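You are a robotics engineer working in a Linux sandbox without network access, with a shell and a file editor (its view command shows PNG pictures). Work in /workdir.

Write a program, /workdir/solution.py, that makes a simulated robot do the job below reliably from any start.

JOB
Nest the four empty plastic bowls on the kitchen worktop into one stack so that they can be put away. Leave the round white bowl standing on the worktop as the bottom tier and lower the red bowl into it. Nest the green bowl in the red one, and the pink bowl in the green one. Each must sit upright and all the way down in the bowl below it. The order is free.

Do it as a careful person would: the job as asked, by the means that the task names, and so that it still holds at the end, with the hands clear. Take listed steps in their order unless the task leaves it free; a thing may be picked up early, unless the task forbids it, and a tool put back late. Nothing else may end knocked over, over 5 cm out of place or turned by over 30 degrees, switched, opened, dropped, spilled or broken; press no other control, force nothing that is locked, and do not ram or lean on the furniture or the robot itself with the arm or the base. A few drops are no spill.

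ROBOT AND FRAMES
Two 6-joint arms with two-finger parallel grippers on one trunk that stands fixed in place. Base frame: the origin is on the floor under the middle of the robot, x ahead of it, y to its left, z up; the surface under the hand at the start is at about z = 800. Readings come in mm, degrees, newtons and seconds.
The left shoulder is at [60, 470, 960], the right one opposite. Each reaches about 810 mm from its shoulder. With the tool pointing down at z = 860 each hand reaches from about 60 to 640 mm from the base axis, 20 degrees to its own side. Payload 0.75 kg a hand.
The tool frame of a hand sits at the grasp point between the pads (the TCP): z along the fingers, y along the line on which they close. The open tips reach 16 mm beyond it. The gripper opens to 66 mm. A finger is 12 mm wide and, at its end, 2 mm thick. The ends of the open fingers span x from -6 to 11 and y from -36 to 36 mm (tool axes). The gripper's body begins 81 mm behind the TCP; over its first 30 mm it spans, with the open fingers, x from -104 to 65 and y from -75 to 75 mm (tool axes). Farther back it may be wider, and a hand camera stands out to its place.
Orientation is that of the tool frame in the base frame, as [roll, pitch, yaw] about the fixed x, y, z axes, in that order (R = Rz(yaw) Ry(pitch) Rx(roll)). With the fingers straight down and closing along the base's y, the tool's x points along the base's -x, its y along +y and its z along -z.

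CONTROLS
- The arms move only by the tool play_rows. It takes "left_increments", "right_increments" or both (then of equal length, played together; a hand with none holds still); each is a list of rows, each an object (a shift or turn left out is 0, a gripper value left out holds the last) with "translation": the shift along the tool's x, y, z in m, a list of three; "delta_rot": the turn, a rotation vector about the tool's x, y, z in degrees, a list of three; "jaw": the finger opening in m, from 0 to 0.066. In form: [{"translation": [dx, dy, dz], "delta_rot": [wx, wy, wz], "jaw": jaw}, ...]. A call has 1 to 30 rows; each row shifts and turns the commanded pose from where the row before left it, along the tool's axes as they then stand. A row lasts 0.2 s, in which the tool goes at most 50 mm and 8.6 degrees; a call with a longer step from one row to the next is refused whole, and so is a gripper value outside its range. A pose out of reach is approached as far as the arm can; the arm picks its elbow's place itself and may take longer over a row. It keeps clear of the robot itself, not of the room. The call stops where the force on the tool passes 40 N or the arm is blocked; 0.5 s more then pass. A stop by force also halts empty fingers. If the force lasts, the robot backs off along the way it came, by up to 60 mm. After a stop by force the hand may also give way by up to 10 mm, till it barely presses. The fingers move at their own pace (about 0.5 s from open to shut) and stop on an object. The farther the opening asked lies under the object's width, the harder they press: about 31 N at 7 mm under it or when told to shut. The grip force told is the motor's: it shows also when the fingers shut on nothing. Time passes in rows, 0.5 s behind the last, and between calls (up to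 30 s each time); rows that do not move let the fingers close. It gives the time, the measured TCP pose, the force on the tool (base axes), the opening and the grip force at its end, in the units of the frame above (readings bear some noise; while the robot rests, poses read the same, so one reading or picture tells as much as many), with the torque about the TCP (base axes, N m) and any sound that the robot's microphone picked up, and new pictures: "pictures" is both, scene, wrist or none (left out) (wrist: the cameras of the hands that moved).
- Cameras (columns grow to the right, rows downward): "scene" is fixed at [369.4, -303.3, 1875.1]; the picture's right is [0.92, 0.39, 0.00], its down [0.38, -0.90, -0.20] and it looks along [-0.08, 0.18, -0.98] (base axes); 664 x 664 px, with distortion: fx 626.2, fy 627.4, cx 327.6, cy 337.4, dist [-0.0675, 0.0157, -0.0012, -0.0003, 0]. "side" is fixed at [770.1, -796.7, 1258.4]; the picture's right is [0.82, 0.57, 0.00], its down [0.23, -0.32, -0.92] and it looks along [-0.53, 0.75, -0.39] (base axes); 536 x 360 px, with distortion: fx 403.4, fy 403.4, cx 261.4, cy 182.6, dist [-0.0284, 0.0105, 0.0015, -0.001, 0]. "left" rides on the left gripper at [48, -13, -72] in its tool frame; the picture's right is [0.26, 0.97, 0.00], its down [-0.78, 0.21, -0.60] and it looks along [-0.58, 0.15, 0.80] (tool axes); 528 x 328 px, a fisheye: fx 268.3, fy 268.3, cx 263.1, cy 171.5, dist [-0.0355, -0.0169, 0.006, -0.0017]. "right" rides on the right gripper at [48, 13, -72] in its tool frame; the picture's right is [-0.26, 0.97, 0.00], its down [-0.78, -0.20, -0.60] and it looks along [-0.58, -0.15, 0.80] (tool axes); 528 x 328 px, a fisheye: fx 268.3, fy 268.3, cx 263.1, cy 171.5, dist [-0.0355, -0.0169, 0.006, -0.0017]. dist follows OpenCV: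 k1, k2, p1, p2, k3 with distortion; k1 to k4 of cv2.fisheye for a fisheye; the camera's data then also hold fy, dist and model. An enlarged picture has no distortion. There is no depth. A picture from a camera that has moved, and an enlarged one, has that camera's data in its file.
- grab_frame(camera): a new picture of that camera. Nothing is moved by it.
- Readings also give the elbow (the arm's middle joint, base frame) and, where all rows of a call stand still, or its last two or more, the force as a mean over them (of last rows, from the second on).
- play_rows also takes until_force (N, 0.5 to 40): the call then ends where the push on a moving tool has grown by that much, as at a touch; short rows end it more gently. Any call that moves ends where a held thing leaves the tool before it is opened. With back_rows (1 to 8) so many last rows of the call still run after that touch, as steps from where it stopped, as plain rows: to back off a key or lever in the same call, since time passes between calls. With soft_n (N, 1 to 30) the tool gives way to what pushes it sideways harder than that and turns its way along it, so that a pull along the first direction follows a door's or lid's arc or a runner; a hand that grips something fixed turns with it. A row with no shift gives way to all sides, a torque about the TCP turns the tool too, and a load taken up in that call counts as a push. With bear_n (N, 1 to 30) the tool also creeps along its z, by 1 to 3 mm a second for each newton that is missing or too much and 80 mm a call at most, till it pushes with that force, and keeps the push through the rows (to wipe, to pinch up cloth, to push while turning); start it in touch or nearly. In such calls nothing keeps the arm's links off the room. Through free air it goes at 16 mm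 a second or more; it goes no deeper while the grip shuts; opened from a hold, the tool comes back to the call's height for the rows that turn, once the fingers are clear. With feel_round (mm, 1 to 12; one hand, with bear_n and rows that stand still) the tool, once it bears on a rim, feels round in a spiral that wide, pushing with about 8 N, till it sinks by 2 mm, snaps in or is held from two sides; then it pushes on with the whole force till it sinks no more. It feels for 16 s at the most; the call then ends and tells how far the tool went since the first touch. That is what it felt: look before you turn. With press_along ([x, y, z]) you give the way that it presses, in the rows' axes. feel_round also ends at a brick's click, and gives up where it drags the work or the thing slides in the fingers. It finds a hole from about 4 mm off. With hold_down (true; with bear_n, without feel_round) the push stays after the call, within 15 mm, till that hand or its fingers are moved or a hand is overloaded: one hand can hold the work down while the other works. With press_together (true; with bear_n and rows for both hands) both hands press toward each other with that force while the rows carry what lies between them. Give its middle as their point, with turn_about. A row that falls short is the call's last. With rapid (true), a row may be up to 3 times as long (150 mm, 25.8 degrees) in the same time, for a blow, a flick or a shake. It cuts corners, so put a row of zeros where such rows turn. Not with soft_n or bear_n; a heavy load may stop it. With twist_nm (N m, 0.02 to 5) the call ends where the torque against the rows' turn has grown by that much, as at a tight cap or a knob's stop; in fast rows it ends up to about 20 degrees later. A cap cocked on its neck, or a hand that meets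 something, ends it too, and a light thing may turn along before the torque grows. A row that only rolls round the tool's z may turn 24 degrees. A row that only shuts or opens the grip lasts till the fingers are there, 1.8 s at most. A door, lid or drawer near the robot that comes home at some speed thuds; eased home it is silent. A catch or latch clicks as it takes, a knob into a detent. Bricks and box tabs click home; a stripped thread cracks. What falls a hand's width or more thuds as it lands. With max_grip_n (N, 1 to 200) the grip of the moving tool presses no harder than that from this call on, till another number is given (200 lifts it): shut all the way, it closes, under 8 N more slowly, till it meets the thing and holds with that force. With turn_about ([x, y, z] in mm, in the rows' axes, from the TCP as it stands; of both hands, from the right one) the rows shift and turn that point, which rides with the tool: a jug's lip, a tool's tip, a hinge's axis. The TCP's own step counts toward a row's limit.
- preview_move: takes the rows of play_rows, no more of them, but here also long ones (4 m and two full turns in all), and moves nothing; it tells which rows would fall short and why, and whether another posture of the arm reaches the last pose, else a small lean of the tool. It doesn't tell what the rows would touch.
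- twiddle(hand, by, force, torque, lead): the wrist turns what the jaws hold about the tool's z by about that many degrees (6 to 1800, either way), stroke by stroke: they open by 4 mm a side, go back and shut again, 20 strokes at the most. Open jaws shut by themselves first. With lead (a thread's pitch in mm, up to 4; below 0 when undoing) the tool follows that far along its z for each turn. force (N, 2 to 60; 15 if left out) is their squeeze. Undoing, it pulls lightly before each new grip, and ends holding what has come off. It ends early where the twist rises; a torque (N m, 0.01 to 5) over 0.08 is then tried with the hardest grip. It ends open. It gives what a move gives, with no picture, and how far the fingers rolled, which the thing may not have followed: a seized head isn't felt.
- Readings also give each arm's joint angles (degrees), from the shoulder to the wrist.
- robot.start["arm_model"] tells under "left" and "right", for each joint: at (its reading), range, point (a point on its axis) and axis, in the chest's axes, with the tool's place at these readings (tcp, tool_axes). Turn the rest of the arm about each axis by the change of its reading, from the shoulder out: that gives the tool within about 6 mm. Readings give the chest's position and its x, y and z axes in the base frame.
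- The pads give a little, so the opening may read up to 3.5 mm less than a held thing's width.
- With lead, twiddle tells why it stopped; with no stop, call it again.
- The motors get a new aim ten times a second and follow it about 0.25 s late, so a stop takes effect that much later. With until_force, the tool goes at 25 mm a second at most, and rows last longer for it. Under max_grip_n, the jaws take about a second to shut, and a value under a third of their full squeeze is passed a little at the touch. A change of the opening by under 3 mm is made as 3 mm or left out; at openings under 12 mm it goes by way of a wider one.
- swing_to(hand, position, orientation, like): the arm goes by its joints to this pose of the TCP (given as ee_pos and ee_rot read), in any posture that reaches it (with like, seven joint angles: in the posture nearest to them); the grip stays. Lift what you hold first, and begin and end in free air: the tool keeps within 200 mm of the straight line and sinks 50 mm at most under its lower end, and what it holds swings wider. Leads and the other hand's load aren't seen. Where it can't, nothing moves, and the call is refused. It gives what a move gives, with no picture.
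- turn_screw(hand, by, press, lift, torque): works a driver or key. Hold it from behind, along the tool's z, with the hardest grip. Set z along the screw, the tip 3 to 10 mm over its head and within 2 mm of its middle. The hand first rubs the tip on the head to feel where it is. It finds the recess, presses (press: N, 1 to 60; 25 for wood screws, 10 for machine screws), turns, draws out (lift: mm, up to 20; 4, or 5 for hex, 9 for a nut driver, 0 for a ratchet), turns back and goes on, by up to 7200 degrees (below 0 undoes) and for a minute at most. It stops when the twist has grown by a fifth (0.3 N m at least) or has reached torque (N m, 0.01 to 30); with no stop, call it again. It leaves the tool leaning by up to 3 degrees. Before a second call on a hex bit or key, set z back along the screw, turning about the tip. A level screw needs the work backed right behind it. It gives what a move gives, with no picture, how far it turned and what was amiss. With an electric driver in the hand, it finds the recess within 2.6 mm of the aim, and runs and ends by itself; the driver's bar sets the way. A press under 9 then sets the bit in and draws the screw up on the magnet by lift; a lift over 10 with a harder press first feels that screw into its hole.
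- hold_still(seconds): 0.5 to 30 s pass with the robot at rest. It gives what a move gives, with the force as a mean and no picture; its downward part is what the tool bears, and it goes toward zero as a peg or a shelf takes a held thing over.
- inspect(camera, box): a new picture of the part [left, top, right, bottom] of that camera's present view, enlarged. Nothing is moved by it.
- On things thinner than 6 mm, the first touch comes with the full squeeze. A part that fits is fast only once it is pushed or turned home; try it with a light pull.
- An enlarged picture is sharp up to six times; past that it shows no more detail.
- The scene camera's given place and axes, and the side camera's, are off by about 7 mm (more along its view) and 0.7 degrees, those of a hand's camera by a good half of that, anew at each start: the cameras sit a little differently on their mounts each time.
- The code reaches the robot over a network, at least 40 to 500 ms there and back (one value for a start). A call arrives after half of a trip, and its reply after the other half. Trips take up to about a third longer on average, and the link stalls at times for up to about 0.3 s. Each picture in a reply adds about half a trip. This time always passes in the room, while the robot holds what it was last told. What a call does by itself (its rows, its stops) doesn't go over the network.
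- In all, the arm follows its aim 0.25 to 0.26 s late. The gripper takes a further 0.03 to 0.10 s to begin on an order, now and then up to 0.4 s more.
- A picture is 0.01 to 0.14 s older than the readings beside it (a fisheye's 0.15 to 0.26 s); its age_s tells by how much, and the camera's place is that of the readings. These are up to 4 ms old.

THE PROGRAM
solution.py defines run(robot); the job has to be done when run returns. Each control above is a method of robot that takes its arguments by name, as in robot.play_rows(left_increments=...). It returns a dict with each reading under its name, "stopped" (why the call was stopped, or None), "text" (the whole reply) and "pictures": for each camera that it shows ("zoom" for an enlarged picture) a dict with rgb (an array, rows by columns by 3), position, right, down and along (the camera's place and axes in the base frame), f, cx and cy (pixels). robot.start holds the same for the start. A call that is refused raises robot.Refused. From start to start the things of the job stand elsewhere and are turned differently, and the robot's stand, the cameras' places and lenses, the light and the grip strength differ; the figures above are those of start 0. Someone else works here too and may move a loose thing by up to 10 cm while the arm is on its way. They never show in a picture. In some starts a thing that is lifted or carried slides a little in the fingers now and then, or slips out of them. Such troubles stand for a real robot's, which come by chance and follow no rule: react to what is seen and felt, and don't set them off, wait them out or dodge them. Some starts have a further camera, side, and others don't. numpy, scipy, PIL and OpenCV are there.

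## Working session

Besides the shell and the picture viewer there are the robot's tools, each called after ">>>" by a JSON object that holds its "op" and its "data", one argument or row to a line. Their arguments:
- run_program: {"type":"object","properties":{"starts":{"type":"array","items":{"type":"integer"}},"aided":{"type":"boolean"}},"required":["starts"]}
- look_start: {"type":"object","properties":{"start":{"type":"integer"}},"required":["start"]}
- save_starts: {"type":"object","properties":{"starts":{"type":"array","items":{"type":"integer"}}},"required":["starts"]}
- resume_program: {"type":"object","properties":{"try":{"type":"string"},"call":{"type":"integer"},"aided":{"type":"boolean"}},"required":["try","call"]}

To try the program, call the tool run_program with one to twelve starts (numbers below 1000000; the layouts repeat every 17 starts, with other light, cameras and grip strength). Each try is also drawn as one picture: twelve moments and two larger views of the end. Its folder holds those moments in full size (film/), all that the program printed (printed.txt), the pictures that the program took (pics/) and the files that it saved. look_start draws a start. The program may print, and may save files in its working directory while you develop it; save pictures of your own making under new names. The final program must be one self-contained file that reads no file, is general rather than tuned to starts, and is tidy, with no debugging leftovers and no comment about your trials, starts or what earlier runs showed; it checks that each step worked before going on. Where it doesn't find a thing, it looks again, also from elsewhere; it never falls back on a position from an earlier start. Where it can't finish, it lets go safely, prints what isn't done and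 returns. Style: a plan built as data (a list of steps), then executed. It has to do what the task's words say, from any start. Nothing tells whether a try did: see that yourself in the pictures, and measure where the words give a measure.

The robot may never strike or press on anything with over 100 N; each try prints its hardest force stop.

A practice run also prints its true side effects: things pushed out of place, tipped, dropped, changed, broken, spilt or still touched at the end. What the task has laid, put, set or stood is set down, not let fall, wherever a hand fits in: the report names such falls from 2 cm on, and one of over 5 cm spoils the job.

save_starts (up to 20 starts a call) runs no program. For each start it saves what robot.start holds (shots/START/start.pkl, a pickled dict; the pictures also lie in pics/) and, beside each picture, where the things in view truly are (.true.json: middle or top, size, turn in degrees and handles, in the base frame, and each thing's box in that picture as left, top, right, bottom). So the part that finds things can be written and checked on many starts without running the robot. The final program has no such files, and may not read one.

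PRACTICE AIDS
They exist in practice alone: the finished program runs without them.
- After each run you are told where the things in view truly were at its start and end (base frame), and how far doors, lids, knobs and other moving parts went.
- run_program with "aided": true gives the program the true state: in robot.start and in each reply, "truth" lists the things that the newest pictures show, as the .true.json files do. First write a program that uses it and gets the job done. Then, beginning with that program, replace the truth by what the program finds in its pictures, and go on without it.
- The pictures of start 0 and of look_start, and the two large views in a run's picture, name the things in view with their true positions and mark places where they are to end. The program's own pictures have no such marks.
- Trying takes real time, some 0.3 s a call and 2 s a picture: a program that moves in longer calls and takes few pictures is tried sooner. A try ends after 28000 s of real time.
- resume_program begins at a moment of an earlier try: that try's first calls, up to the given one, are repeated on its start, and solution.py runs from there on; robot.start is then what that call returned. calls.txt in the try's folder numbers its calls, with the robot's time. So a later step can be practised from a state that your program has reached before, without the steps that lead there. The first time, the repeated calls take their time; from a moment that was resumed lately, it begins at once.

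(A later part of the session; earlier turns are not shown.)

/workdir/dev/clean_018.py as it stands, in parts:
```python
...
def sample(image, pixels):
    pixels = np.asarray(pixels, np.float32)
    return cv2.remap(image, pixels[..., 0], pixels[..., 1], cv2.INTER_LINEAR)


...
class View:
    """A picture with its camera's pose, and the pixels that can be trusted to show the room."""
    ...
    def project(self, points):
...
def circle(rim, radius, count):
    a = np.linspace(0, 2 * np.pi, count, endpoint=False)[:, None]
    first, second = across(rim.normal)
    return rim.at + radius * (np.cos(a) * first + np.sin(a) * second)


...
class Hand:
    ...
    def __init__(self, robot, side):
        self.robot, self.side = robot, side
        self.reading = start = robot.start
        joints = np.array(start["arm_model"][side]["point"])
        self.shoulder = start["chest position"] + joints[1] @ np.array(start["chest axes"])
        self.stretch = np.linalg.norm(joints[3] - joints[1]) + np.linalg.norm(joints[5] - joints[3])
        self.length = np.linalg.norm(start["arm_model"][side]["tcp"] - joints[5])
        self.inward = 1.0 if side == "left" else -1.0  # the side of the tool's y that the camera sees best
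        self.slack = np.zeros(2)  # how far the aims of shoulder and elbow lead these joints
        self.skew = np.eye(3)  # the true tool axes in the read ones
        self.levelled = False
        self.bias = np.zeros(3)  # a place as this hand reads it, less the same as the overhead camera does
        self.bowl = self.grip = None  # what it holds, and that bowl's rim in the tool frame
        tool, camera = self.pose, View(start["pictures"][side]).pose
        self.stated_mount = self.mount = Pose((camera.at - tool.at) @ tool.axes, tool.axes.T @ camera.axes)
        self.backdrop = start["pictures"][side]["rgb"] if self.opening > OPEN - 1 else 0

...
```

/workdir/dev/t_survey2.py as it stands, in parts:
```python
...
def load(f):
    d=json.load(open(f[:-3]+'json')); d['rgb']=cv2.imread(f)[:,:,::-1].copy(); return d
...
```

>>> {"op": "run_program", "data": {
  "starts": [1,2,3,4,5,6,7,8],
  "aided": true
}}

```text
start 1: the program ran to its end; ended at 91 s after 62 calls; force stops 0; side effects: none; picture: runs/020_start1/film.png
truly, at the start (base frame, mm): soup bowl middle [428.0, -360.0, 830.0], turned -151.0 degrees; soup bowl middle [405.0, -100.0, 836.0], turned -90.0 degrees; dessert bowl middle [400.0, 80.0, 828.0], turned -90.0 degrees; coconut bowl middle [400.0, 250.0, 831.0], turned -90.0 degrees
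truly, at the end (base frame, mm): soup bowl middle [399.0, -116.0, 834.0], turned -120.0 degrees; soup bowl middle [399.0, -115.0, 836.0], turned -90.0 degrees; dessert bowl middle [399.0, -116.0, 836.0], turned -53.0 degrees; coconut bowl middle [400.0, 250.0, 831.0], turned -90.0 degrees; steel fork middle [725.0, -100.0, 889.0], turned -178.0 degrees; cutlery holder middle [750.0, -103.0, 850.0], turned -90.0 degrees; rice paddle middle [760.0, -110.0, 899.0], turned 0.0 degrees; egg middle [757.0, -343.0, 823.0], turned -5.0 degrees; egg dish middle [750.0, -390.0, 816.0], turned -90.0 degrees; egg middle [757.0, -389.0, 823.0], turned -2.0 degrees; egg middle [756.0, -435.0, 823.0], turned 0.0 degrees; canister lid middle [830.0, -220.0, 941.0], turned -90.0 degrees; canister middle [830.0, -220.0, 871.0], turned -90.0 degrees
released   g z869 t4 mis -14 yaw -62 | r z863 t0 mis 7 | w [ 404. -106.] t0 yaw -91
wipe
touch      g z868 t3 mis -13 yaw -63 | r z863 t0 mis 6 | w [ 402. -109.] t0 yaw -92
half       g z864 t0 mis -5 yaw -53 | r z863 t0 mis 6 | w [ 399. -115.] t0 yaw -90
off        g z864 t0 mis -5 yaw -53 | r z863 t0 mis 6 | w [ 399. -115.] t0 yaw -90
AFTER      g z864 t0 mis -5 yaw -53 | r z863 t0 mis 6 | w [ 399. -115.] t0 yaw -90

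start 2: the program ran to its end; ended at 120 s after 80 calls; force stops 0; side effects: none; picture: runs/020_start2/film.png
truly, at the start (base frame, mm): soup bowl middle [474.0, -374.0, 830.0], turned -171.0 degrees; soup bowl middle [466.0, -142.0, 836.0], turned 21.0 degrees; dessert bowl middle [436.0, 61.0, 828.0], turned -88.0 degrees; coconut bowl middle [455.0, 315.0, 831.0], turned -85.0 degrees
truly, at the end (base frame, mm): soup bowl middle [460.0, -144.0, 834.0], turned -160.0 degrees; soup bowl middle [462.0, -143.0, 836.0], turned 23.0 degrees; dessert bowl middle [460.0, -144.0, 837.0], turned -116.0 degrees; coconut bowl middle [455.0, 315.0, 831.0], turned -85.0 degrees; steel fork middle [775.0, -100.0, 889.0], turned -178.0 degrees; rice paddle middle [810.0, -110.0, 899.0], turned 0.0 degrees; cutlery holder middle [800.0, -103.0, 850.0], turned -90.0 degrees; egg middle [807.0, -343.0, 823.0], turned -5.0 degrees; egg middle [807.0, -389.0, 823.0], turned -2.0 degrees; egg dish middle [800.0, -390.0, 816.0], turned -90.0 degrees; canister lid middle [880.0, -220.0, 941.0], turned -90.0 degrees; canister middle [880.0, -220.0, 871.0], turned -90.0 degrees; egg middle [806.0, -435.0, 823.0], turned 0.0 degrees
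released   g z873 t15 mis 17 yaw -107 | r z863 t0 mis -3 | w [ 462. -143.] t0 yaw 23
nip
  nip -1.0 [-1.4 -0.5 -1. ] 0.0
  nip 0.5 [ 0.4 -0.1 -1.7] 0.0
  nip 2.0 [ 0.9  0.6 -1.2] 0.0
  nip 3.5 [0.6 0.3 1.2] 0.0
  nip 5.0 [ 0.3 -0.3  0.6] 0.0
  nip 6.5 [ 0.8 -0.2 -1.1] 0.0
  nip 8.0 [-0.  -0.1 -1.8] 0.0
nipped     g z865 t0 mis 8 yaw -116 | r z863 t0 mis -3 | w [ 462. -143.] t0 yaw 23
up         g z865 t0 mis 8 yaw -116 | r z863 t0 mis -3 | w [ 462. -143.] t0 yaw 23
  w 16.1
turned     g z865 t0 mis 8 yaw -116 | r z863 t0 mis -3 | w [ 462. -143.] t0 yaw 23
  w 16.1
opened     g z865 t0 mis 8 yaw -116 | r z863 t0 mis -3 | w [ 462. -143.] t0 yaw 23
AFTER      g z865 t0 mis 8 yaw -116 | r z863 t0 mis -3 | w [ 462. -143.] t0 yaw 23

start 3: the program ran to its end; ended at 116 s after 85 calls; force stops 0; side effects: none; picture: runs/020_start3/film.png
truly, at the start (base frame, mm): soup bowl middle [500.0, -401.0, 830.0], turned -83.0 degrees; soup bowl middle [587.0, -120.0, 836.0], turned -103.0 degrees; dessert bowl middle [450.0, 80.0, 828.0], turned -90.0 degrees; coconut bowl middle [446.0, 316.0, 831.0], turned -179.0 degrees
truly, at the end (base frame, mm): soup bowl middle [573.0, -128.0, 834.0], turned -60.0 degrees; soup bowl middle [574.0, -127.0, 836.0], turned -98.0 degrees; dessert bowl middle [561.0, -133.0, 845.0], turned -119.0 degrees; coconut bowl middle [446.0, 316.0, 831.0], turned -179.0 degrees; steel fork middle [775.0, -100.0, 889.0], turned -178.0 degrees; rice paddle middle [810.0, -110.0, 899.0], turned 0.0 degrees; cutlery holder middle [800.0, -103.0, 850.0], turned -90.0 degrees; egg middle [807.0, -343.0, 823.0], turned -5.0 degrees; canister lid middle [880.0, -220.0, 941.0], turned -90.0 degrees; egg middle [807.0,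 -389.0, 823.0], turned -2.0 degrees; egg dish middle [800.0, -390.0, 816.0], turned -90.0 degrees; canister middle [880.0, -220.0, 871.0], turned -90.0 degrees; egg middle [806.0, -435.0, 823.0], turned 0.0 degrees; training cup middle [881.0, -63.0, 946.0], turned -12.0 degrees; chilli box lid middle [925.0, -335.0, 896.0], turned -90.0 degrees; feeding bottle middle [890.0, 22.0, 994.0], turned -90.0 degrees
released   g z873 t13 mis -17 yaw -115 | r z863 t0 mis 2 | w [ 581. -121.] t0 yaw -100
nip
  nip -1.0 [0.3 3.6 1.1] 2.2
  nip 0.5 [  0.7   3.6 -19. ] 0.0
  nip 2.0 [-3.   2.8  2.6] 3.4
nipped     g z873 t13 mis 17 yaw -117 | r z863 t0 mis 1 | w [ 579. -123.] t0 yaw -99
up         g z874 t20 mis -18 yaw -116 | r z863 t0 mis 1 | w [ 579. -123.] t0 yaw -99
  w 2.4
turned     g z876 t25 mis -17 yaw -114 | r z863 t0 mis 2 | w [ 578. -123.] t0 yaw -99
  w 2.2
opened     g z876 t26 mis -16 yaw -113 | r z863 t0 mis 2 | w [ 578. -123.] t0 yaw -99
AFTER      g z876 t26 mis -16 yaw -113 | r z863 t0 mis 2 | w [ 578. -123.] t0 yaw -99
wipe
touch      g z873 t18 mis 14 yaw -119 | r z863 t0 mis 2 | w [ 574. -126.] t0 yaw -99
half       g z873 t18 mis 13 yaw -119 | r z863 t0 mis 2 | w [ 574. -127.] t0 yaw -98
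off        g z873 t18 mis 13 yaw -119 | r z863 t0 mis 2 | w [ 574. -127.] t0 yaw -98
AFTER      g z873 t18 mis 13 yaw -119 | r z863 t0 mis 2 | w [ 574. -127.] t0 yaw -98

start 4: the program ran to its end; ended at 131 s after 88 calls; force stops 0; side effects: none; picture: runs/020_start4/film.png
truly, at the start (base frame, mm): soup bowl middle [521.0, -333.0, 830.0], turned -89.0 degrees; soup bowl middle [536.0, -150.0, 836.0], turned -84.0 degrees; dessert bowl middle [496.0, 51.0, 828.0], turned 117.0 degrees; coconut bowl middle [501.0, 293.0, 831.0], turned -117.0 degrees
truly, at the end (base frame, mm): soup bowl middle [537.0, -151.0, 834.0], turned -51.0 degrees; soup bowl middle [535.0, -151.0, 836.0], turned -86.0 degrees; dessert bowl middle [537.0, -150.0, 836.0], turned 98.0 degrees; coconut bowl middle [501.0, 293.0, 831.0], turned -117.0 degrees; steel fork middle [825.0, -100.0, 889.0], turned -178.0 degrees; cutlery holder middle [850.0, -103.0, 850.0], turned -90.0 degrees; rice paddle middle [860.0, -110.0, 899.0], turned 0.0 degrees; egg middle [857.0, -343.0, 823.0], turned -5.0 degrees; egg middle [857.0, -389.0, 823.0], turned -2.0 degrees; egg dish middle [850.0, -390.0, 816.0], turned -90.0 degrees
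released   g z869 t5 mis 9 yaw 101 | r z863 t0 mis -2 | w [ 534. -151.] t0 yaw -86
nip
  nip -1.0 [ 0.3 -0.8  0.6] 0.0
  nip 0.5 [ 0.8 -2.  -1.9] 0.0
  nip 2.0 [1.9 2.1 3.6] 0.0
  nip 3.5 [-0.5 -2.5 -3.8] 0.0
  nip 5.0 [0.2 1.6 2.2] 0.0
  nip 6.5 [-0.1 -1.3 -2.3] 0.0
  nip 8.0 [-0.2  1.5  0.9] 0.0
nipped     g z864 t0 mis 5 yaw 98 | r z863 t0 mis -1 | w [ 535. -151.] t0 yaw -86
up         g z864 t0 mis 5 yaw 98 | r z863 t0 mis -1 | w [ 535. -151.] t0 yaw -86
  w 16.1
turned     g z864 t0 mis 5 yaw 98 | r z863 t0 mis -1 | w [ 535. -151.] t0 yaw -86
  w 16.1
opened     g z864 t0 mis 5 yaw 98 | r z863 t0 mis -1 | w [ 535. -151.] t0 yaw -86
AFTER      g z864 t0 mis 5 yaw 98 | r z863 t0 mis -1 | w [ 535. -151.] t0 yaw -86

start 5: the program ran to its end; ended at 133 s after 93 calls; force stops 0; side effects: none; picture: runs/020_start5/film.png
truly, at the start (base frame, mm): soup bowl middle [536.0, -328.0, 830.0], turned -94.0 degrees; soup bowl middle [455.0, -100.0, 836.0], turned -90.0 degrees; dessert bowl middle [450.0, 80.0, 828.0], turned -90.0 degrees; coconut bowl middle [453.0, 275.0, 831.0], turned -80.0 degrees
truly, at the end (base frame, mm): soup bowl middle [458.0, -100.0, 834.0], turned -86.0 degrees; soup bowl middle [456.0, -102.0, 836.0], turned -88.0 degrees; dessert bowl middle [458.0, -101.0, 836.0], turned -54.0 degrees; coconut bowl middle [453.0, 275.0, 831.0], turned -80.0 degrees; steel fork middle [775.0, -100.0, 889.0], turned -178.0 degrees; cutlery holder middle [800.0, -103.0, 850.0], turned -90.0 degrees; rice paddle middle [810.0, -110.0, 899.0], turned 0.0 degrees; egg middle [807.0, -343.0, 823.0], turned -5.0 degrees; egg dish middle [800.0, -390.0, 816.0], turned -90.0 degrees; egg middle [806.0, -389.0, 823.0], turned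 -2.0 degrees; egg middle [806.0, -435.0, 823.0], turned 0.0 degrees
released   g z869 t5 mis -12 yaw -64 | r z863 t0 mis 0 | w [ 452. -104.] t0 yaw -88
nip
  nip -1.0 [ 0.5 -0.5 -0.3] 0.0
  nip 0.5 [-0.4 -2.2 -1.9] 0.0
  nip 2.0 [-1.1  1.3  0.8] 0.0
  nip 3.5 [-0.1  0.8 -0. ] 0.0
  nip 5.0 [ 0.3 -0.5 -1.4] 0.0
  nip 6.5 [ 0.4  0.4 -0.4] 0.0
  nip 8.0 [ 0.2  0.3 -1. ] 0.0
nipped     g z866 t0 mis -11 yaw -64 | r z863 t0 mis -1 | w [ 452. -103.] t0 yaw -88
up         g z866 t0 mis -10 yaw -64 | r z863 t0 mis -1 | w [ 452. -103.] t0 yaw -89
  w 16.0
turned     g z866 t0 mis -10 yaw -64 | r z863 t0 mis -1 | w [ 452. -103.] t0 yaw -89
  w 16.0
opened     g z866 t0 mis -10 yaw -64 | r z863 t0 mis -1 | w [ 452. -103.] t0 yaw -89
AFTER      g z866 t0 mis -10 yaw -64 | r z863 t0 mis -1 | w [ 452. -103.] t0 yaw -89
wipe
touch      g z874 t18 mis -4 yaw -59 | r z872 t18 mis -2 | w [455. -99.] t0 yaw -89
half       g z866 t3 mis -4 yaw -54 | r z865 t3 mis 1 | w [ 456. -101.] t0 yaw -87
off        g z864 t0 mis -4 yaw -53 | r z863 t0 mis 2 | w [ 456. -101.] t0 yaw -87
AFTER      g z864 t0 mis -4 yaw -54 | r z863 t0 mis 2 | w [ 456. -102.] t0 yaw -88

start 6: the program ran to its end; ended at 68 s after 48 calls; force stops 0; side effects: none; picture: runs/020_start6/film.png
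truly, at the start (base frame, mm): soup bowl middle [428.0, -360.0, 830.0], turned -21.0 degrees; soup bowl middle [405.0, -100.0, 836.0], turned -90.0 degrees; dessert bowl middle [399.0, 127.0, 828.0], turned 81.0 degrees; coconut bowl middle [398.0, 381.0, 831.0], turned -117.0 degrees
truly, at the end (base frame, mm): soup bowl middle [398.0, -101.0, 834.0], turned 28.0 degrees; soup bowl middle [397.0, -102.0, 836.0], turned -86.0 degrees; dessert bowl middle [398.0, -101.0, 836.0], turned 66.0 degrees; coconut bowl middle [398.0, 381.0, 831.0], turned -117.0 degrees; steel fork middle [725.0, -100.0, 889.0], turned -178.0 degrees; cutlery holder middle [750.0, -103.0, 850.0], turned -90.0 degrees; rice paddle middle [760.0, -110.0, 899.0], turned 0.0 degrees
released   g z864 t0 mis 2 yaw 66 | r z863 t0 mis 6 | w [ 397. -102.] t0 yaw -86

start 7: the program ran to its end; ended at 112 s after 77 calls; force stops 0; side effects: none; picture: runs/020_start7/film.png
truly, at the start (base frame, mm): soup bowl middle [489.0, -299.0, 830.0], turned 110.0 degrees; soup bowl middle [455.0, -100.0, 836.0], turned -90.0 degrees; dessert bowl middle [442.0, 92.0, 828.0], turned -105.0 degrees; coconut bowl middle [457.0, 291.0, 831.0], turned 94.0 degrees
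truly, at the end (base frame, mm): soup bowl middle [437.0, -112.0, 834.0], turned 162.0 degrees; soup bowl middle [437.0, -112.0, 836.0], turned -66.0 degrees; dessert bowl middle [437.0, -111.0, 836.0], turned -89.0 degrees; coconut bowl middle [457.0, 291.0, 831.0], turned 94.0 degrees; steel fork middle [775.0, -100.0, 889.0], turned -178.0 degrees; rice paddle middle [810.0, -110.0, 899.0], turned 0.0 degrees; cutlery holder middle [800.0, -103.0, 850.0], turned -90.0 degrees; egg middle [807.0, -343.0, 823.0], turned -5.0 degrees; egg middle [806.0, -389.0, 823.0], turned -2.0 degrees; egg dish middle [800.0, -390.0, 816.0], turned -90.0 degrees
released   g z871 t9 mis 12 yaw -107 | r z863 t0 mis 5 | w [ 449. -104.] t0 yaw -88
nip
  nip -1.0 [0.8 0.2 0.5] 3.0
  nip 0.5 [ 1.7 -0.  -0.9] 2.9
nipped     g z871 t9 mis 12 yaw -103 | r z863 t0 mis 7 | w [ 447. -103.] t0 yaw -86
up         g z872 t13 mis 11 yaw -103 | r z863 t0 mis 7 | w [ 447. -102.] t0 yaw -85
  w 2.5
turned     g z873 t15 mis 11 yaw -85 | r z863 t0 mis 12 | w [ 442. -100.] t0 yaw -72
  w 2.3
opened     g z873 t15 mis 11 yaw -85 | r z863 t0 mis 12 | w [ 442. -100.] t0 yaw -72
AFTER      g z873 t15 mis 11 yaw -85 | r z863 t0 mis 12 | w [ 442. -100.] t0 yaw -72
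wipe
touch      g z873 t15 mis 11 yaw -85 | r z863 t0 mis 12 | w [ 439. -105.] t0 yaw -72
half       g z873 t17 mis 11 yaw -79 | r z863 t0 mis 12 | w [ 437. -112.] t0 yaw -66
off        g z864 t0 mis 1 yaw -89 | r z863 t0 mis 12 | w [ 437. -112.] t0 yaw -66
AFTER      g z864 t0 mis 1 yaw -89 | r z863 t0 mis 12 | w [ 437. -112.] t0 yaw -66

start 8: the program ran to its end; ended at 140 s after 99 calls; force stops 0; side effects: none; picture: runs/020_start8/film.png
truly, at the start (base frame, mm): soup bowl middle [510.0, -305.0, 830.0], turned -163.0 degrees; soup bowl middle [403.0, -67.0, 836.0], turned -82.0 degrees; dessert bowl middle [389.0, 125.0, 828.0], turned -165.0 degrees; coconut bowl middle [401.0, 332.0, 831.0], turned -165.0 degrees
truly, at the end (base frame, mm): soup bowl middle [409.0, -48.0, 834.0], turned -139.0 degrees; soup bowl middle [410.0, -48.0, 836.0], turned -66.0 degrees; dessert bowl middle [409.0, -48.0, 839.0], turned -162.0 degrees; coconut bowl middle [401.0, 332.0, 831.0], turned -165.0 degrees; steel fork middle [725.0, -100.0, 889.0], turned -178.0 degrees; cutlery holder middle [750.0, -103.0, 850.0], turned -90.0 degrees; rice paddle middle [760.0, -110.0, 899.0], turned 0.0 degrees; egg middle [757.0, -343.0, 823.0], turned -5.0 degrees
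released   g z873 t11 mis 15 yaw -170 | r z863 t0 mis 0 | w [398. -65.] t0 yaw -77
wipe
touch      g z872 t9 mis 15 yaw -171 | r z863 t0 mis -1 | w [398. -66.] t0 yaw -77
half       g z867 t0 mis 14 yaw -167 | r z863 t0 mis 1 | w [397. -69.] t0 yaw -74
off        g z867 t1 mis 14 yaw -163 | r z863 t0 mis 2 | w [396. -74.] t0 yaw -71
AFTER      g z867 t1 mis 14 yaw -163 | r z863 t0 mis 1 | w [396. -75.] t0 yaw -70
nip
  nip -1.0 [ 1.6 -2.  -3.9] 0.0
  nip 0.5 [-1.6  1.   1.8] 0.0
  nip 2.0 [-1.5 -0.8  1. ] 0.0
  nip 3.5 [-0.3  1.3  1.3] 0.0
  nip 5.0 [ 1.  -1.5 -2. ] 0.0
  nip 6.5 [-1.1  2.6  1. ] 0.0
  nip 8.0 [ 0.3 -1.1 -1.1] 0.0
nipped     g z867 t1 mis 12 yaw -165 | r z863 t0 mis 0 | w [408. -48.] t0 yaw -69
up         g z867 t1 mis 13 yaw -164 | r z863 t0 mis -1 | w [408. -48.] t0 yaw -68
  w 16.1
turned     g z867 t1 mis 13 yaw -162 | r z863 t0 mis -1 | w [410. -48.] t0 yaw -66
  w 16.1
opened     g z867 t1 mis 13 yaw -162 | r z863 t0 mis -1 | w [410. -48.] t0 yaw -66
AFTER      g z867 t1 mis 13 yaw -162 | r z863 t0 mis -1 | w [410. -48.] t0 yaw -66
```

```bash
cd /workdir && cat > /tmp/edge.py <<'EOF'
import sys, pickle, json, numpy as np, cv2, importlib.util
spec=importlib.util.spec_from_file_location('s','/workdir/dev/clean_018.py'); s=importlib.util.module_from_spec(spec); spec.loader.exec_module(s)
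tiles=[]
for k in (1,3,8,4):
    st=pickle.load(open(f'/workdir/shots/{k}/start.pkl','rb'))
    v=s.View(st['pictures']['scene'])
    xs=np.arange(250,750,1.0); ys=np.arange(-480,420,1.0)
    g=np.stack([*np.meshgrid(xs,ys),np.full((len(ys),len(xs)),800.0)],-1)
    im=(s.sample(v.rgb,v.project(g))**0.7*255).astype(np.uint8).copy()
    for x in range(300,750,50):
        cv2.line(im,(x-250,0),(x-250,25),(255,255,0),1); cv2.putText(im,str(x),(x-250-14,40),0,0.4,(255,255,0),1)
    T=json.load(open(f'/workdir/shots/{k}/pics/000_scene.true.json'))
    T=T if isinstance(T,list) else T.get('things',T)
    for t in T:
        if 'bowl' in t['name']:
            c=t['centre']; cv2.circle(im,(int(c[0]-250),int(c[1]+480)),33,(0,255,255),1)
    tiles.append(im[:,:400])
cv2.imwrite('/tmp/edge.png',np.hstack(tiles)[...,::-1])
EOF
python3 /tmp/edge.py
```

```text
(no output)
```

View /tmp/edge.png

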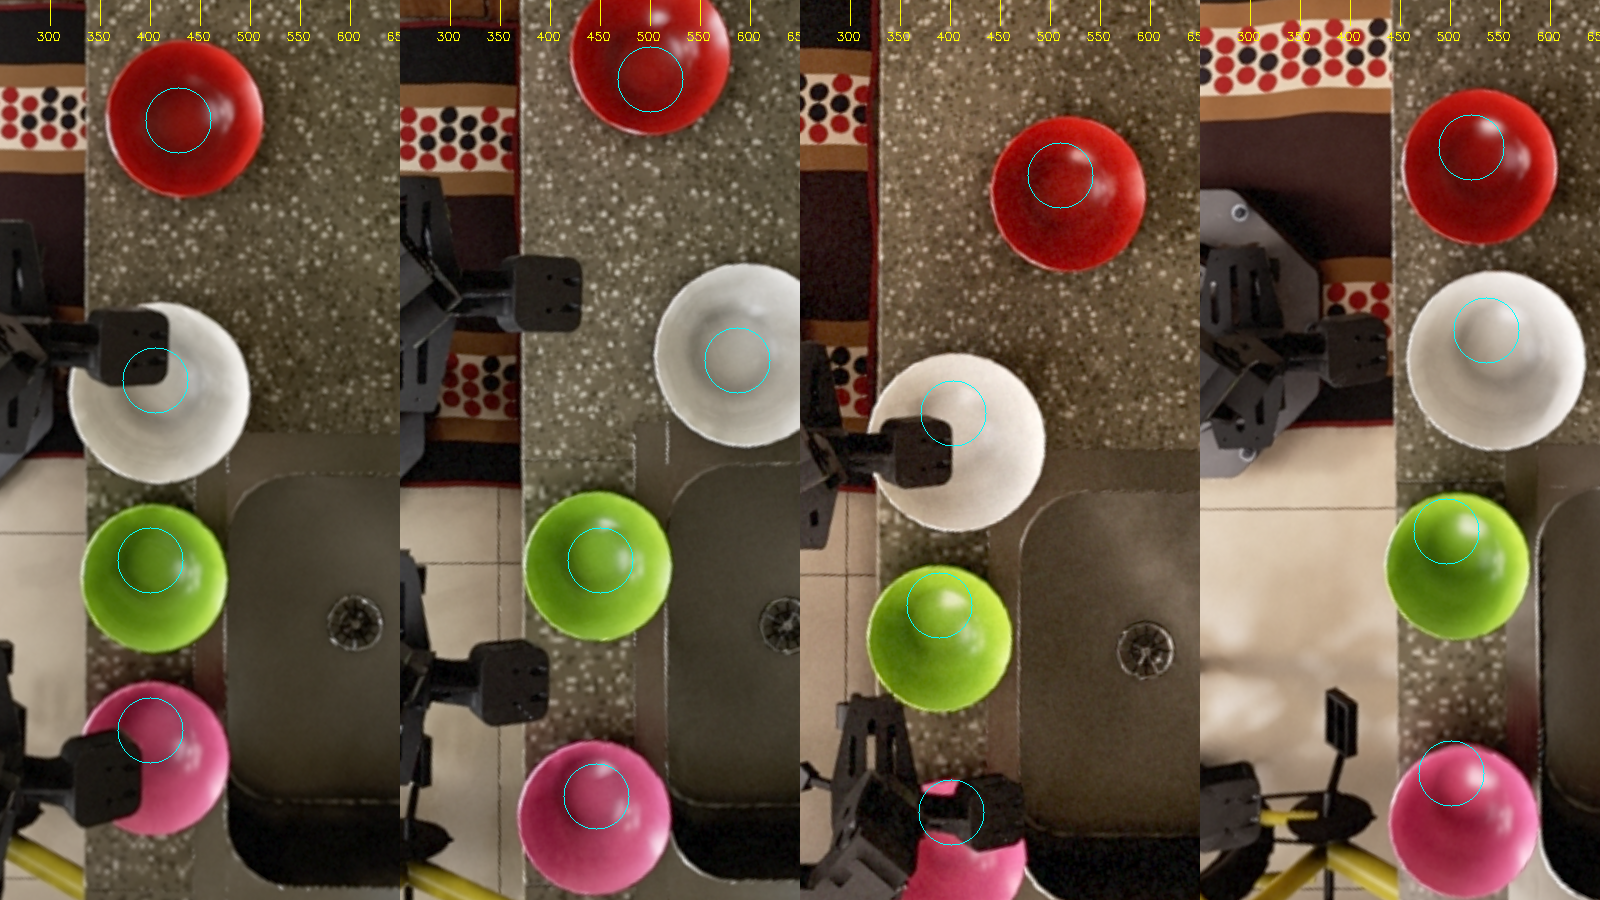

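```bash
cd /workdir && for s in 5 8 1; do echo == $s; sed -n '/^released/,$p' runs/020_start$s/trace.txt | cut -c1-200 | grep -v "^      mv" ; done; ls runs/020_start5/pics | grep png | tail -8;  ls runs/020_start8/pics | grep png | tail -8
```

```text
== 5
released   g z869 t5 mis -12 yaw -64 | r z863 t0 mis 0 | w [ 452. -104.] t0 yaw -88
[ 52  79.5] view     -0.0 0.9 0.68
[ 52  79.5] after    r green sh 0.87/1.00 at [ 454.1 -104.4  869.8] n [2.1 4.1] err [ 5.1 -0.4  1. ] tilt 5
[ 52  79.5] after    r white sh 0.68/0.76 at [ 454.9 -105.2  872.5] n [-0.1  0.7] err [ 2.9 -1.2  1.3] tilt 0 rel [-0.8  0.7 -2.7] true [-3.   0.  -2.5]
nipped     g z866 t0 mis -11 yaw -64 | r z863 t0 mis -1 | w [ 452. -103.] t0 yaw -88
up         g z866 t0 mis -10 yaw -64 | r z863 t0 mis -1 | w [ 452. -103.] t0 yaw -89
turned     g z866 t0 mis -10 yaw -64 | r z863 t0 mis -1 | w [ 452. -103.] t0 yaw -89
opened     g z866 t0 mis -10 yaw -64 | r z863 t0 mis -1 | w [ 452. -103.] t0 yaw -89
AFTER      g z866 t0 mis -10 yaw -64 | r z863 t0 mis -1 | w [ 452. -103.] t0 yaw -89
[ 83 117.3] view     -0.0 1.0 0.68
[ 83 117.3] after    r green sh 1.00/1.00 at [ 456.7 -103.9  866.7] n [-1.9  1.3] err [ 3.7 -1.9  1. ] tilt 0
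[ 83 117.3] after    r white sh 0.68/0.75 at [ 455.2 -105.3  872.5] n [0.1 0.8] err [ 3.2 -2.3  1.3] tilt 0 rel [ 1.5  1.4 -5.8] true [ 1.   1.  -5.5]
touch      g z874 t18 mis -4 yaw -59 | r z872 t18 mis -2 | w [455. -99.] t0 yaw -89
half       g z866 t3 mis -4 yaw -54 | r z865 t3 mis 1 | w [ 456. -101.] t0 yaw -87
off        g z864 t0 mis -4 yaw -53 | r z863 t0 mis 2 | w [ 456. -101.] t0 yaw -87
AFTER      g z864 t0 mis -4 yaw -54 | r z863 t0 mis 2 | w [ 456. -102.] t0 yaw -88
== 8
released   g z873 t11 mis 15 yaw -170 | r z863 t0 mis 0 | w [398. -65.] t0 yaw -77
[ 55  81.1] view     -0.0 0.83 0.68
[ 55  81.1] after    r green sh 0.82/0.90 at [399.7 -66.4 868.6] n [ 3.1 -7.9] err [ 2.7 -7.4 -4.1] tilt 11
[ 55  81.1] after    r white sh 0.68/0.73 at [398.9 -68.5 868.6] n [0.2 0.1] err [ 0.9 -3.5 -2.6] tilt 0 rel [0.8 2.1 0. ] true [-1.   6.   1.5]
touch      g z872 t9 mis 15 yaw -171 | r z863 t0 mis -1 | w [398. -66.] t0 yaw -77
half       g z867 t0 mis 14 yaw -167 | r z863 t0 mis 1 | w [397. -69.] t0 yaw -74
off        g z867 t1 mis 14 yaw -163 | r z863 t0 mis 2 | w [396. -74.] t0 yaw -71
AFTER      g z867 t1 mis 14 yaw -163 | r z863 t0 mis 1 | w [396. -75.] t0 yaw -70
[ 67  99.5] view     -0.0 0.97 0.78
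[ 67  99.5] after    r green sh 0.97/1.00 at [396.2 -81.7 864.6] n [-0.6  0.2] err [ 0.2 -3.7 -2.2] tilt 1
[ 67  99.5] after    r white sh 0.78/0.79 at [396.5 -78.7 869.3] n [0.2 0.1] err [ 0.5 -3.7 -2. ] tilt 0 rel [-0.3 -3.  -4.7] true [ 0.  -3.  -4.5]
nipped     g z867 t1 mis 12 yaw -165 | r z863 t0 mis 0 | w [408. -48.] t0 yaw -69
up         g z867 t1 mis 13 yaw -164 | r z863 t0 mis -1 | w [408. -48.] t0 yaw -68
turned     g z867 t1 mis 13 yaw -162 | r z863 t0 mis -1 | w [410. -48.] t0 yaw -66
opened     g z867 t1 mis 13 yaw -162 | r z863 t0 mis -1 | w [410. -48.] t0 yaw -66
AFTER      g z867 t1 mis 13 yaw -162 | r z863 t0 mis -1 | w [410. -48.] t0 yaw -66
== 1
released   g z869 t4 mis -14 yaw -62 | r z863 t0 mis 7 | w [ 404. -106.] t0 yaw -91
[ 52  75.4] view     -0.0 0.98 0.61
[ 52  75.4] after    r green sh 0.97/1.00 at [ 406.8 -111.9  867.5] n [0.2 1.9] err [ 3.8 -3.9 -1.2] tilt 4
[ 52  75.4] after    r white sh 0.61/0.65 at [ 406.7 -111.4  870.2] n [-0.1  0.4] err [ 2.7 -5.4 -1. ] tilt 0 rel [ 0.1 -0.5 -2.7] true [-1.  -2.  -2.5]
touch      g z868 t3 mis -13 yaw -63 | r z863 t0 mis 6 | w [ 402. -109.] t0 yaw -92
half       g z864 t0 mis -5 yaw -53 | r z863 t0 mis 6 | w [ 399. -115.] t0 yaw -90
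off        g z864 t0 mis -5 yaw -53 | r z863 t0 mis 6 | w [ 399. -115.] t0 yaw -90
AFTER      g z864 t0 mis -5 yaw -53 | r z863 t0 mis 6 | w [ 399. -115.] t0 yaw -90
058_right.png
062_right.png
064_right.png
066_right.png
099_right.png
102_right.png
105_right.png
114_right.png
059_left.png
063_left.png
067_right.png
070_right.png
079_right.png
082_right.png
084_right.png
119_right.png
```

```bash
cd /workdir && python3 - <<'EOF'
from PIL import Image
fs=['020_start5/pics/066_right.png','020_start5/pics/105_right.png','020_start8/pics/070_right.png','020_start8/pics/084_right.png']
ims=[Image.open('runs/'+f).resize((792,492),Image.LANCZOS) for f in fs]
out=Image.new('RGB',(1584,984))
for i,im in enumerate(ims): out.paste(im,((i%2)*792,(i//2)*492))
out.save('/tmp/m.png')
EOF
sed -n '/^\[ 83/,$p' runs/020_start5/trace.txt | cut -c1-150
```

```text
[ 83 117.3] view     -0.0 1.0 0.68
[ 83 117.3] after    r green sh 1.00/1.00 at [ 456.7 -103.9  866.7] n [-1.9  1.3] err [ 3.7 -1.9  1. ] tilt 0
[ 83 117.3] after    r white sh 0.68/0.75 at [ 455.2 -105.3  872.5] n [0.1 0.8] err [ 3.2 -2.3  1.3] tilt 0 rel [ 1.5  1.4 -5.8] true [ 1.   1.  -5.5]
      mv 84 r miss [1.  1.9 3.5] q3 112.1 F [2.8 0.2 7.4] w 43.9
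      mv 85 r miss [ 0.1  0.2 -0.6] q3 112.2 F [ 1.3 -0.5  6.4] w 43.9
      mv 87 r miss [ 0.7 -2.3  1. ] q3 110.2 F [-13.2   1.    5.9] w 43.8
      mv 88 r miss [ 0.6 -0.2  0.1] q3 110.2 F [ 2.5 -2.5  8.1] w 43.9
      mv 89 r miss [-2.2  2.7 -4. ] q3 112.2 F [16.2  0.8 -5.5] w 43.9
touch      g z874 t18 mis -4 yaw -59 | r z872 t18 mis -2 | w [455. -99.] t0 yaw -89
      mv 90 r miss [ 1.1 -0.4 -0.3] q3 109.6 F [ -1.2   1.3 -10.6] w 43.8
half       g z866 t3 mis -4 yaw -54 | r z865 t3 mis 1 | w [ 456. -101.] t0 yaw -87
      mv 91 r miss [0.2 1.6 3.4] q3 105.5 F [-15.5   3.2   0.6] w 43.9
off        g z864 t0 mis -4 yaw -53 | r z863 t0 mis 2 | w [ 456. -101.] t0 yaw -87
      mv 92 r miss [ 0.6 -1.1 -3.6] q3 105.3 F [  1.8   0.6 -10.6] w 43.9
AFTER      g z864 t0 mis -4 yaw -54 | r z863 t0 mis 2 | w [ 456. -102.] t0 yaw -88
```

View /tmp/m.png

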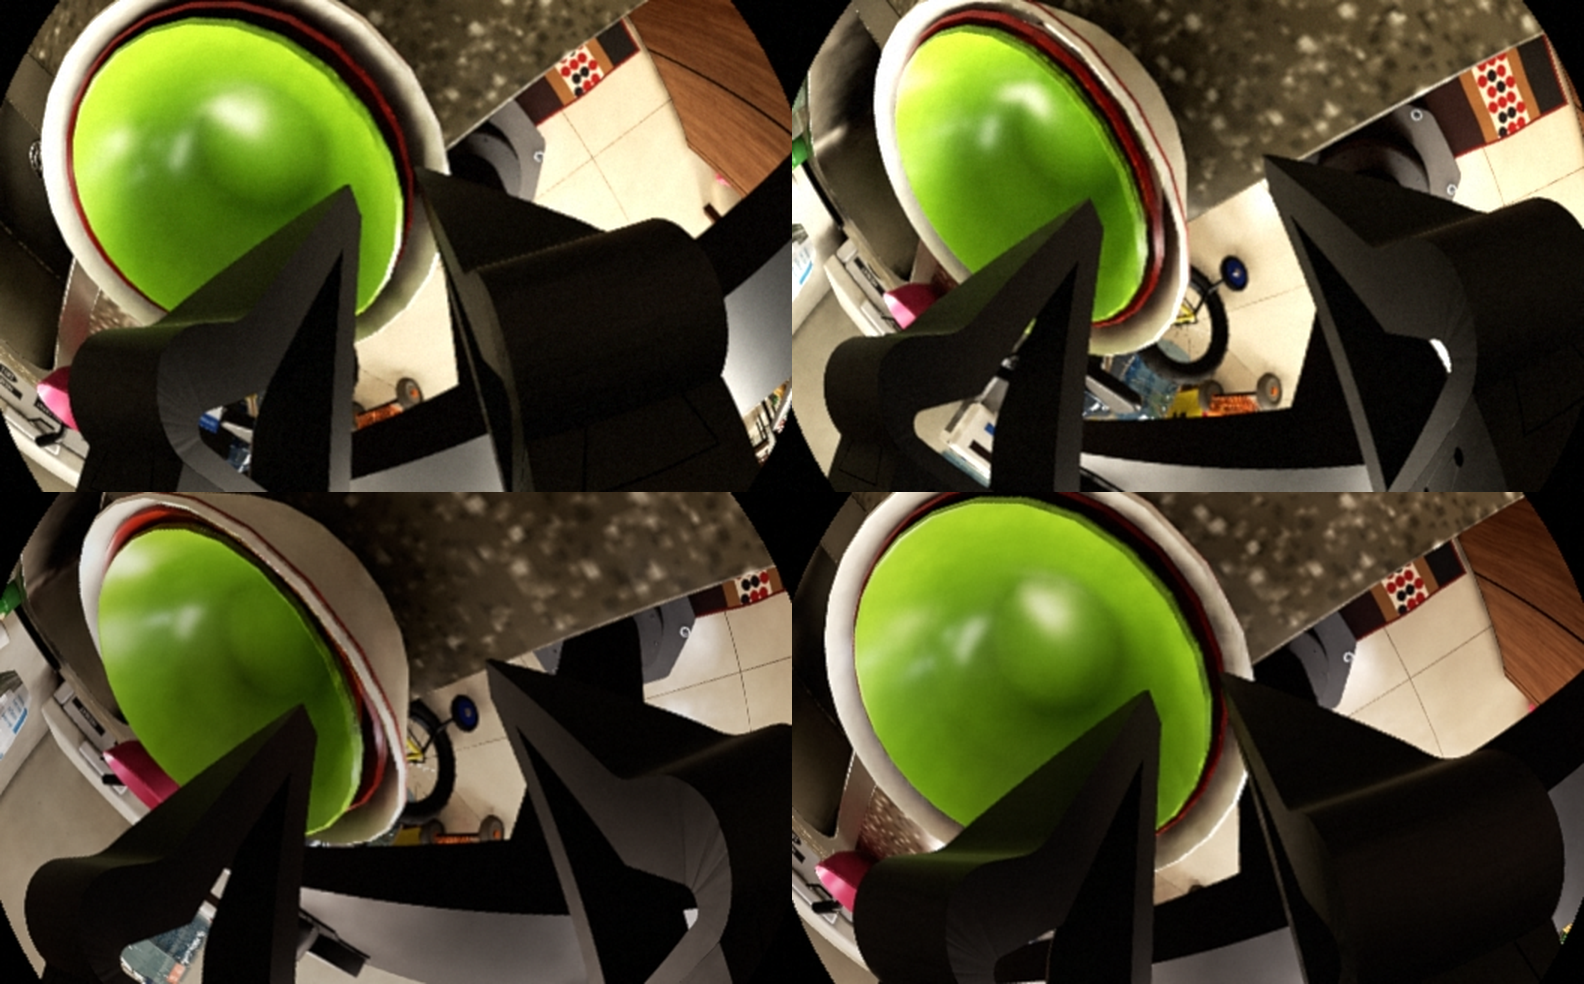

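```bash
cd /workdir && cp -r src dev/src_018 && sed -n 1,20p src/d_job.py && sed -n 172,186p src/d_job.py && sed -n 252,282p src/d_job.py && sed -n 332,352p src/d_job.py
```

```text
# ---------------------------------------------------------------- the job

HOVER = 110.0  # the hand looks at a bowl from this far back along the fingers
HEADROOM = 26.0  # between a carried bowl and the rims that it passes over
TIP_FLOOR = 64.0  # in the stack, the fingertips go little lower than this over the worktop
LAST_WAY = 20.0  # at most so much of its way into the stack a bowl slides down the opening fingers
REACH = 712.0  # from the shoulder to a bowl that the hand still holds level with ease
LEANING = 25.0  # a bowl can be picked up this much farther away
SIDES = (0, 15, -15, 30, -30, 45, -45)  # where a wall can be pinched, from the side toward the shoulder
MOST_PROUD = {RED: 5.0, GREEN: 2.5, PINK: 1.5}  # how far over its seat a rim may be seen to lie
RESEATS = 3
ROUNDS = 12

Step = namedtuple("Step", "action hand bowl details", defaults=[()])


class OutOfSight(Setback):
    """A bowl was not found from any lookout."""



    def plan(self):
        """The steps that are still to do."""
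        hand = min(self.hands, key=lambda hand: hand.distance(self.places[WHITE]))
        steps = []
        if self.top not in self.seated:
            steps = [Step(self.check, hand, self.top)]
        elif not self.seated[self.top] and self.reseats[self.top] < RESEATS:
            steps = [Step(action, hand, self.top) for action in (self.loosen, self.nest, self.check)]
        for bowl in BOWLS[BOWLS.index(self.top) + 1:]:
            steps += self.route(bowl)
        return steps

    # parts of steps

        self.grasp(hand, bowl, rim, hand.pinch_pose(bowl, rim, GRIP_DEPTH, aside))

    def loosen(self, hand, bowl):
        """Lift a badly seated bowl a little, by the part of its wall that stands highest out of the stack."""
        self.reseats[bowl] += 1
        rim, white = next(self.stack_views(hand, bowl), (None, None))
        if not rim:
            raise Setback(f"the {bowl.name} bowl is not in the stack")
        aside = max(SIDES, key=lambda aside: hand.heading(rim.at, aside)[:, 0] @ rim.normal - abs(aside) / 2000)
        free_wall = hand.pinch_pose(bowl, rim, TIP, aside).at[2] - white[2]
        trace('free', free_wall, aside)
        if free_wall < 5:
            self.reseats[bowl] = RESEATS
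            raise Setback(f"the {bowl.name} bowl lies too deep in the stack to be pinched again")
        depth = np.clip(free_wall, 10, TIP)
        pose = hand.pinch_pose(bowl, rim, depth, aside)
        hand.move(hand.within_reach(backed(pose, depth + 20), pose.at), pace=15, jaw=16, within=3)
        fit = best([fit_bowl(hand.look(), bowl, rim, lean=2, rise=3, reach=10, rim_only=True)], 0.2)
        trace('sight', bowl, fit, hand=hand)
        if not fit:
            raise Setback(f"the {hand.side} hand does not see the {bowl.name} bowl")
        self.grasp(hand, bowl, fit, hand.pinch_pose(bowl, fit, depth, aside))
        self.top = BOWLS[BOWLS.index(bowl) - 1]
        self.places[WHITE] = at_height(hand.held.at - hand.bias, WORKTOP + WHITE.height)
        # It is put back turned: by half a flat at first, and by less each further time.
        self.corners = hand.bearing(fit.at) + aside + hand.corner() - hand.twist() + FLAT / (1 + self.reseats[bowl])

    def nest(self, hand, bowl):
        """Lower the held bowl into the stack, looking on the way down and starting anew if that has been moved."""
        white, origin, aside = self.places[WHITE] + hand.bias, hand.held.at, 0.0
        stage = 0 if bowl in self.places else 1
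        hand.park()

    def check(self, hand, bowl):
        """See that the bowl sits upright and all the way down. If the first view doubts it, two of three decide."""
        on_high_bowl = not all(self.seated.get(lower) for lower in BOWLS[:BOWLS.index(bowl)])
        verdicts = []
        for rim, white in self.stack_views(hand, bowl):
            proud = rim.at[2] - seat_in(white, bowl)[2]
            verdicts.append(angle(rim.normal, UP) < 6 and proud < MOST_PROUD[bowl] + (2.5 if on_high_bowl else 0))
            trace('verdict', bool(verdicts[-1]), round(proud, 1), round(angle(rim.normal, UP), 1))
            self.seated[bowl] = 2 * sum(verdicts) >= len(verdicts)
            if verdicts[0] or verdicts.count(verdicts[-1]) == 2:
                break
        hand.park()
        if not self.seated.get(bowl):
            raise Setback(f"the {bowl.name} bowl does not sit upright and all the way down in the stack")

    # the whole

    def free_hands(self):
        """Put down what is held, and draw both hands back."""
```

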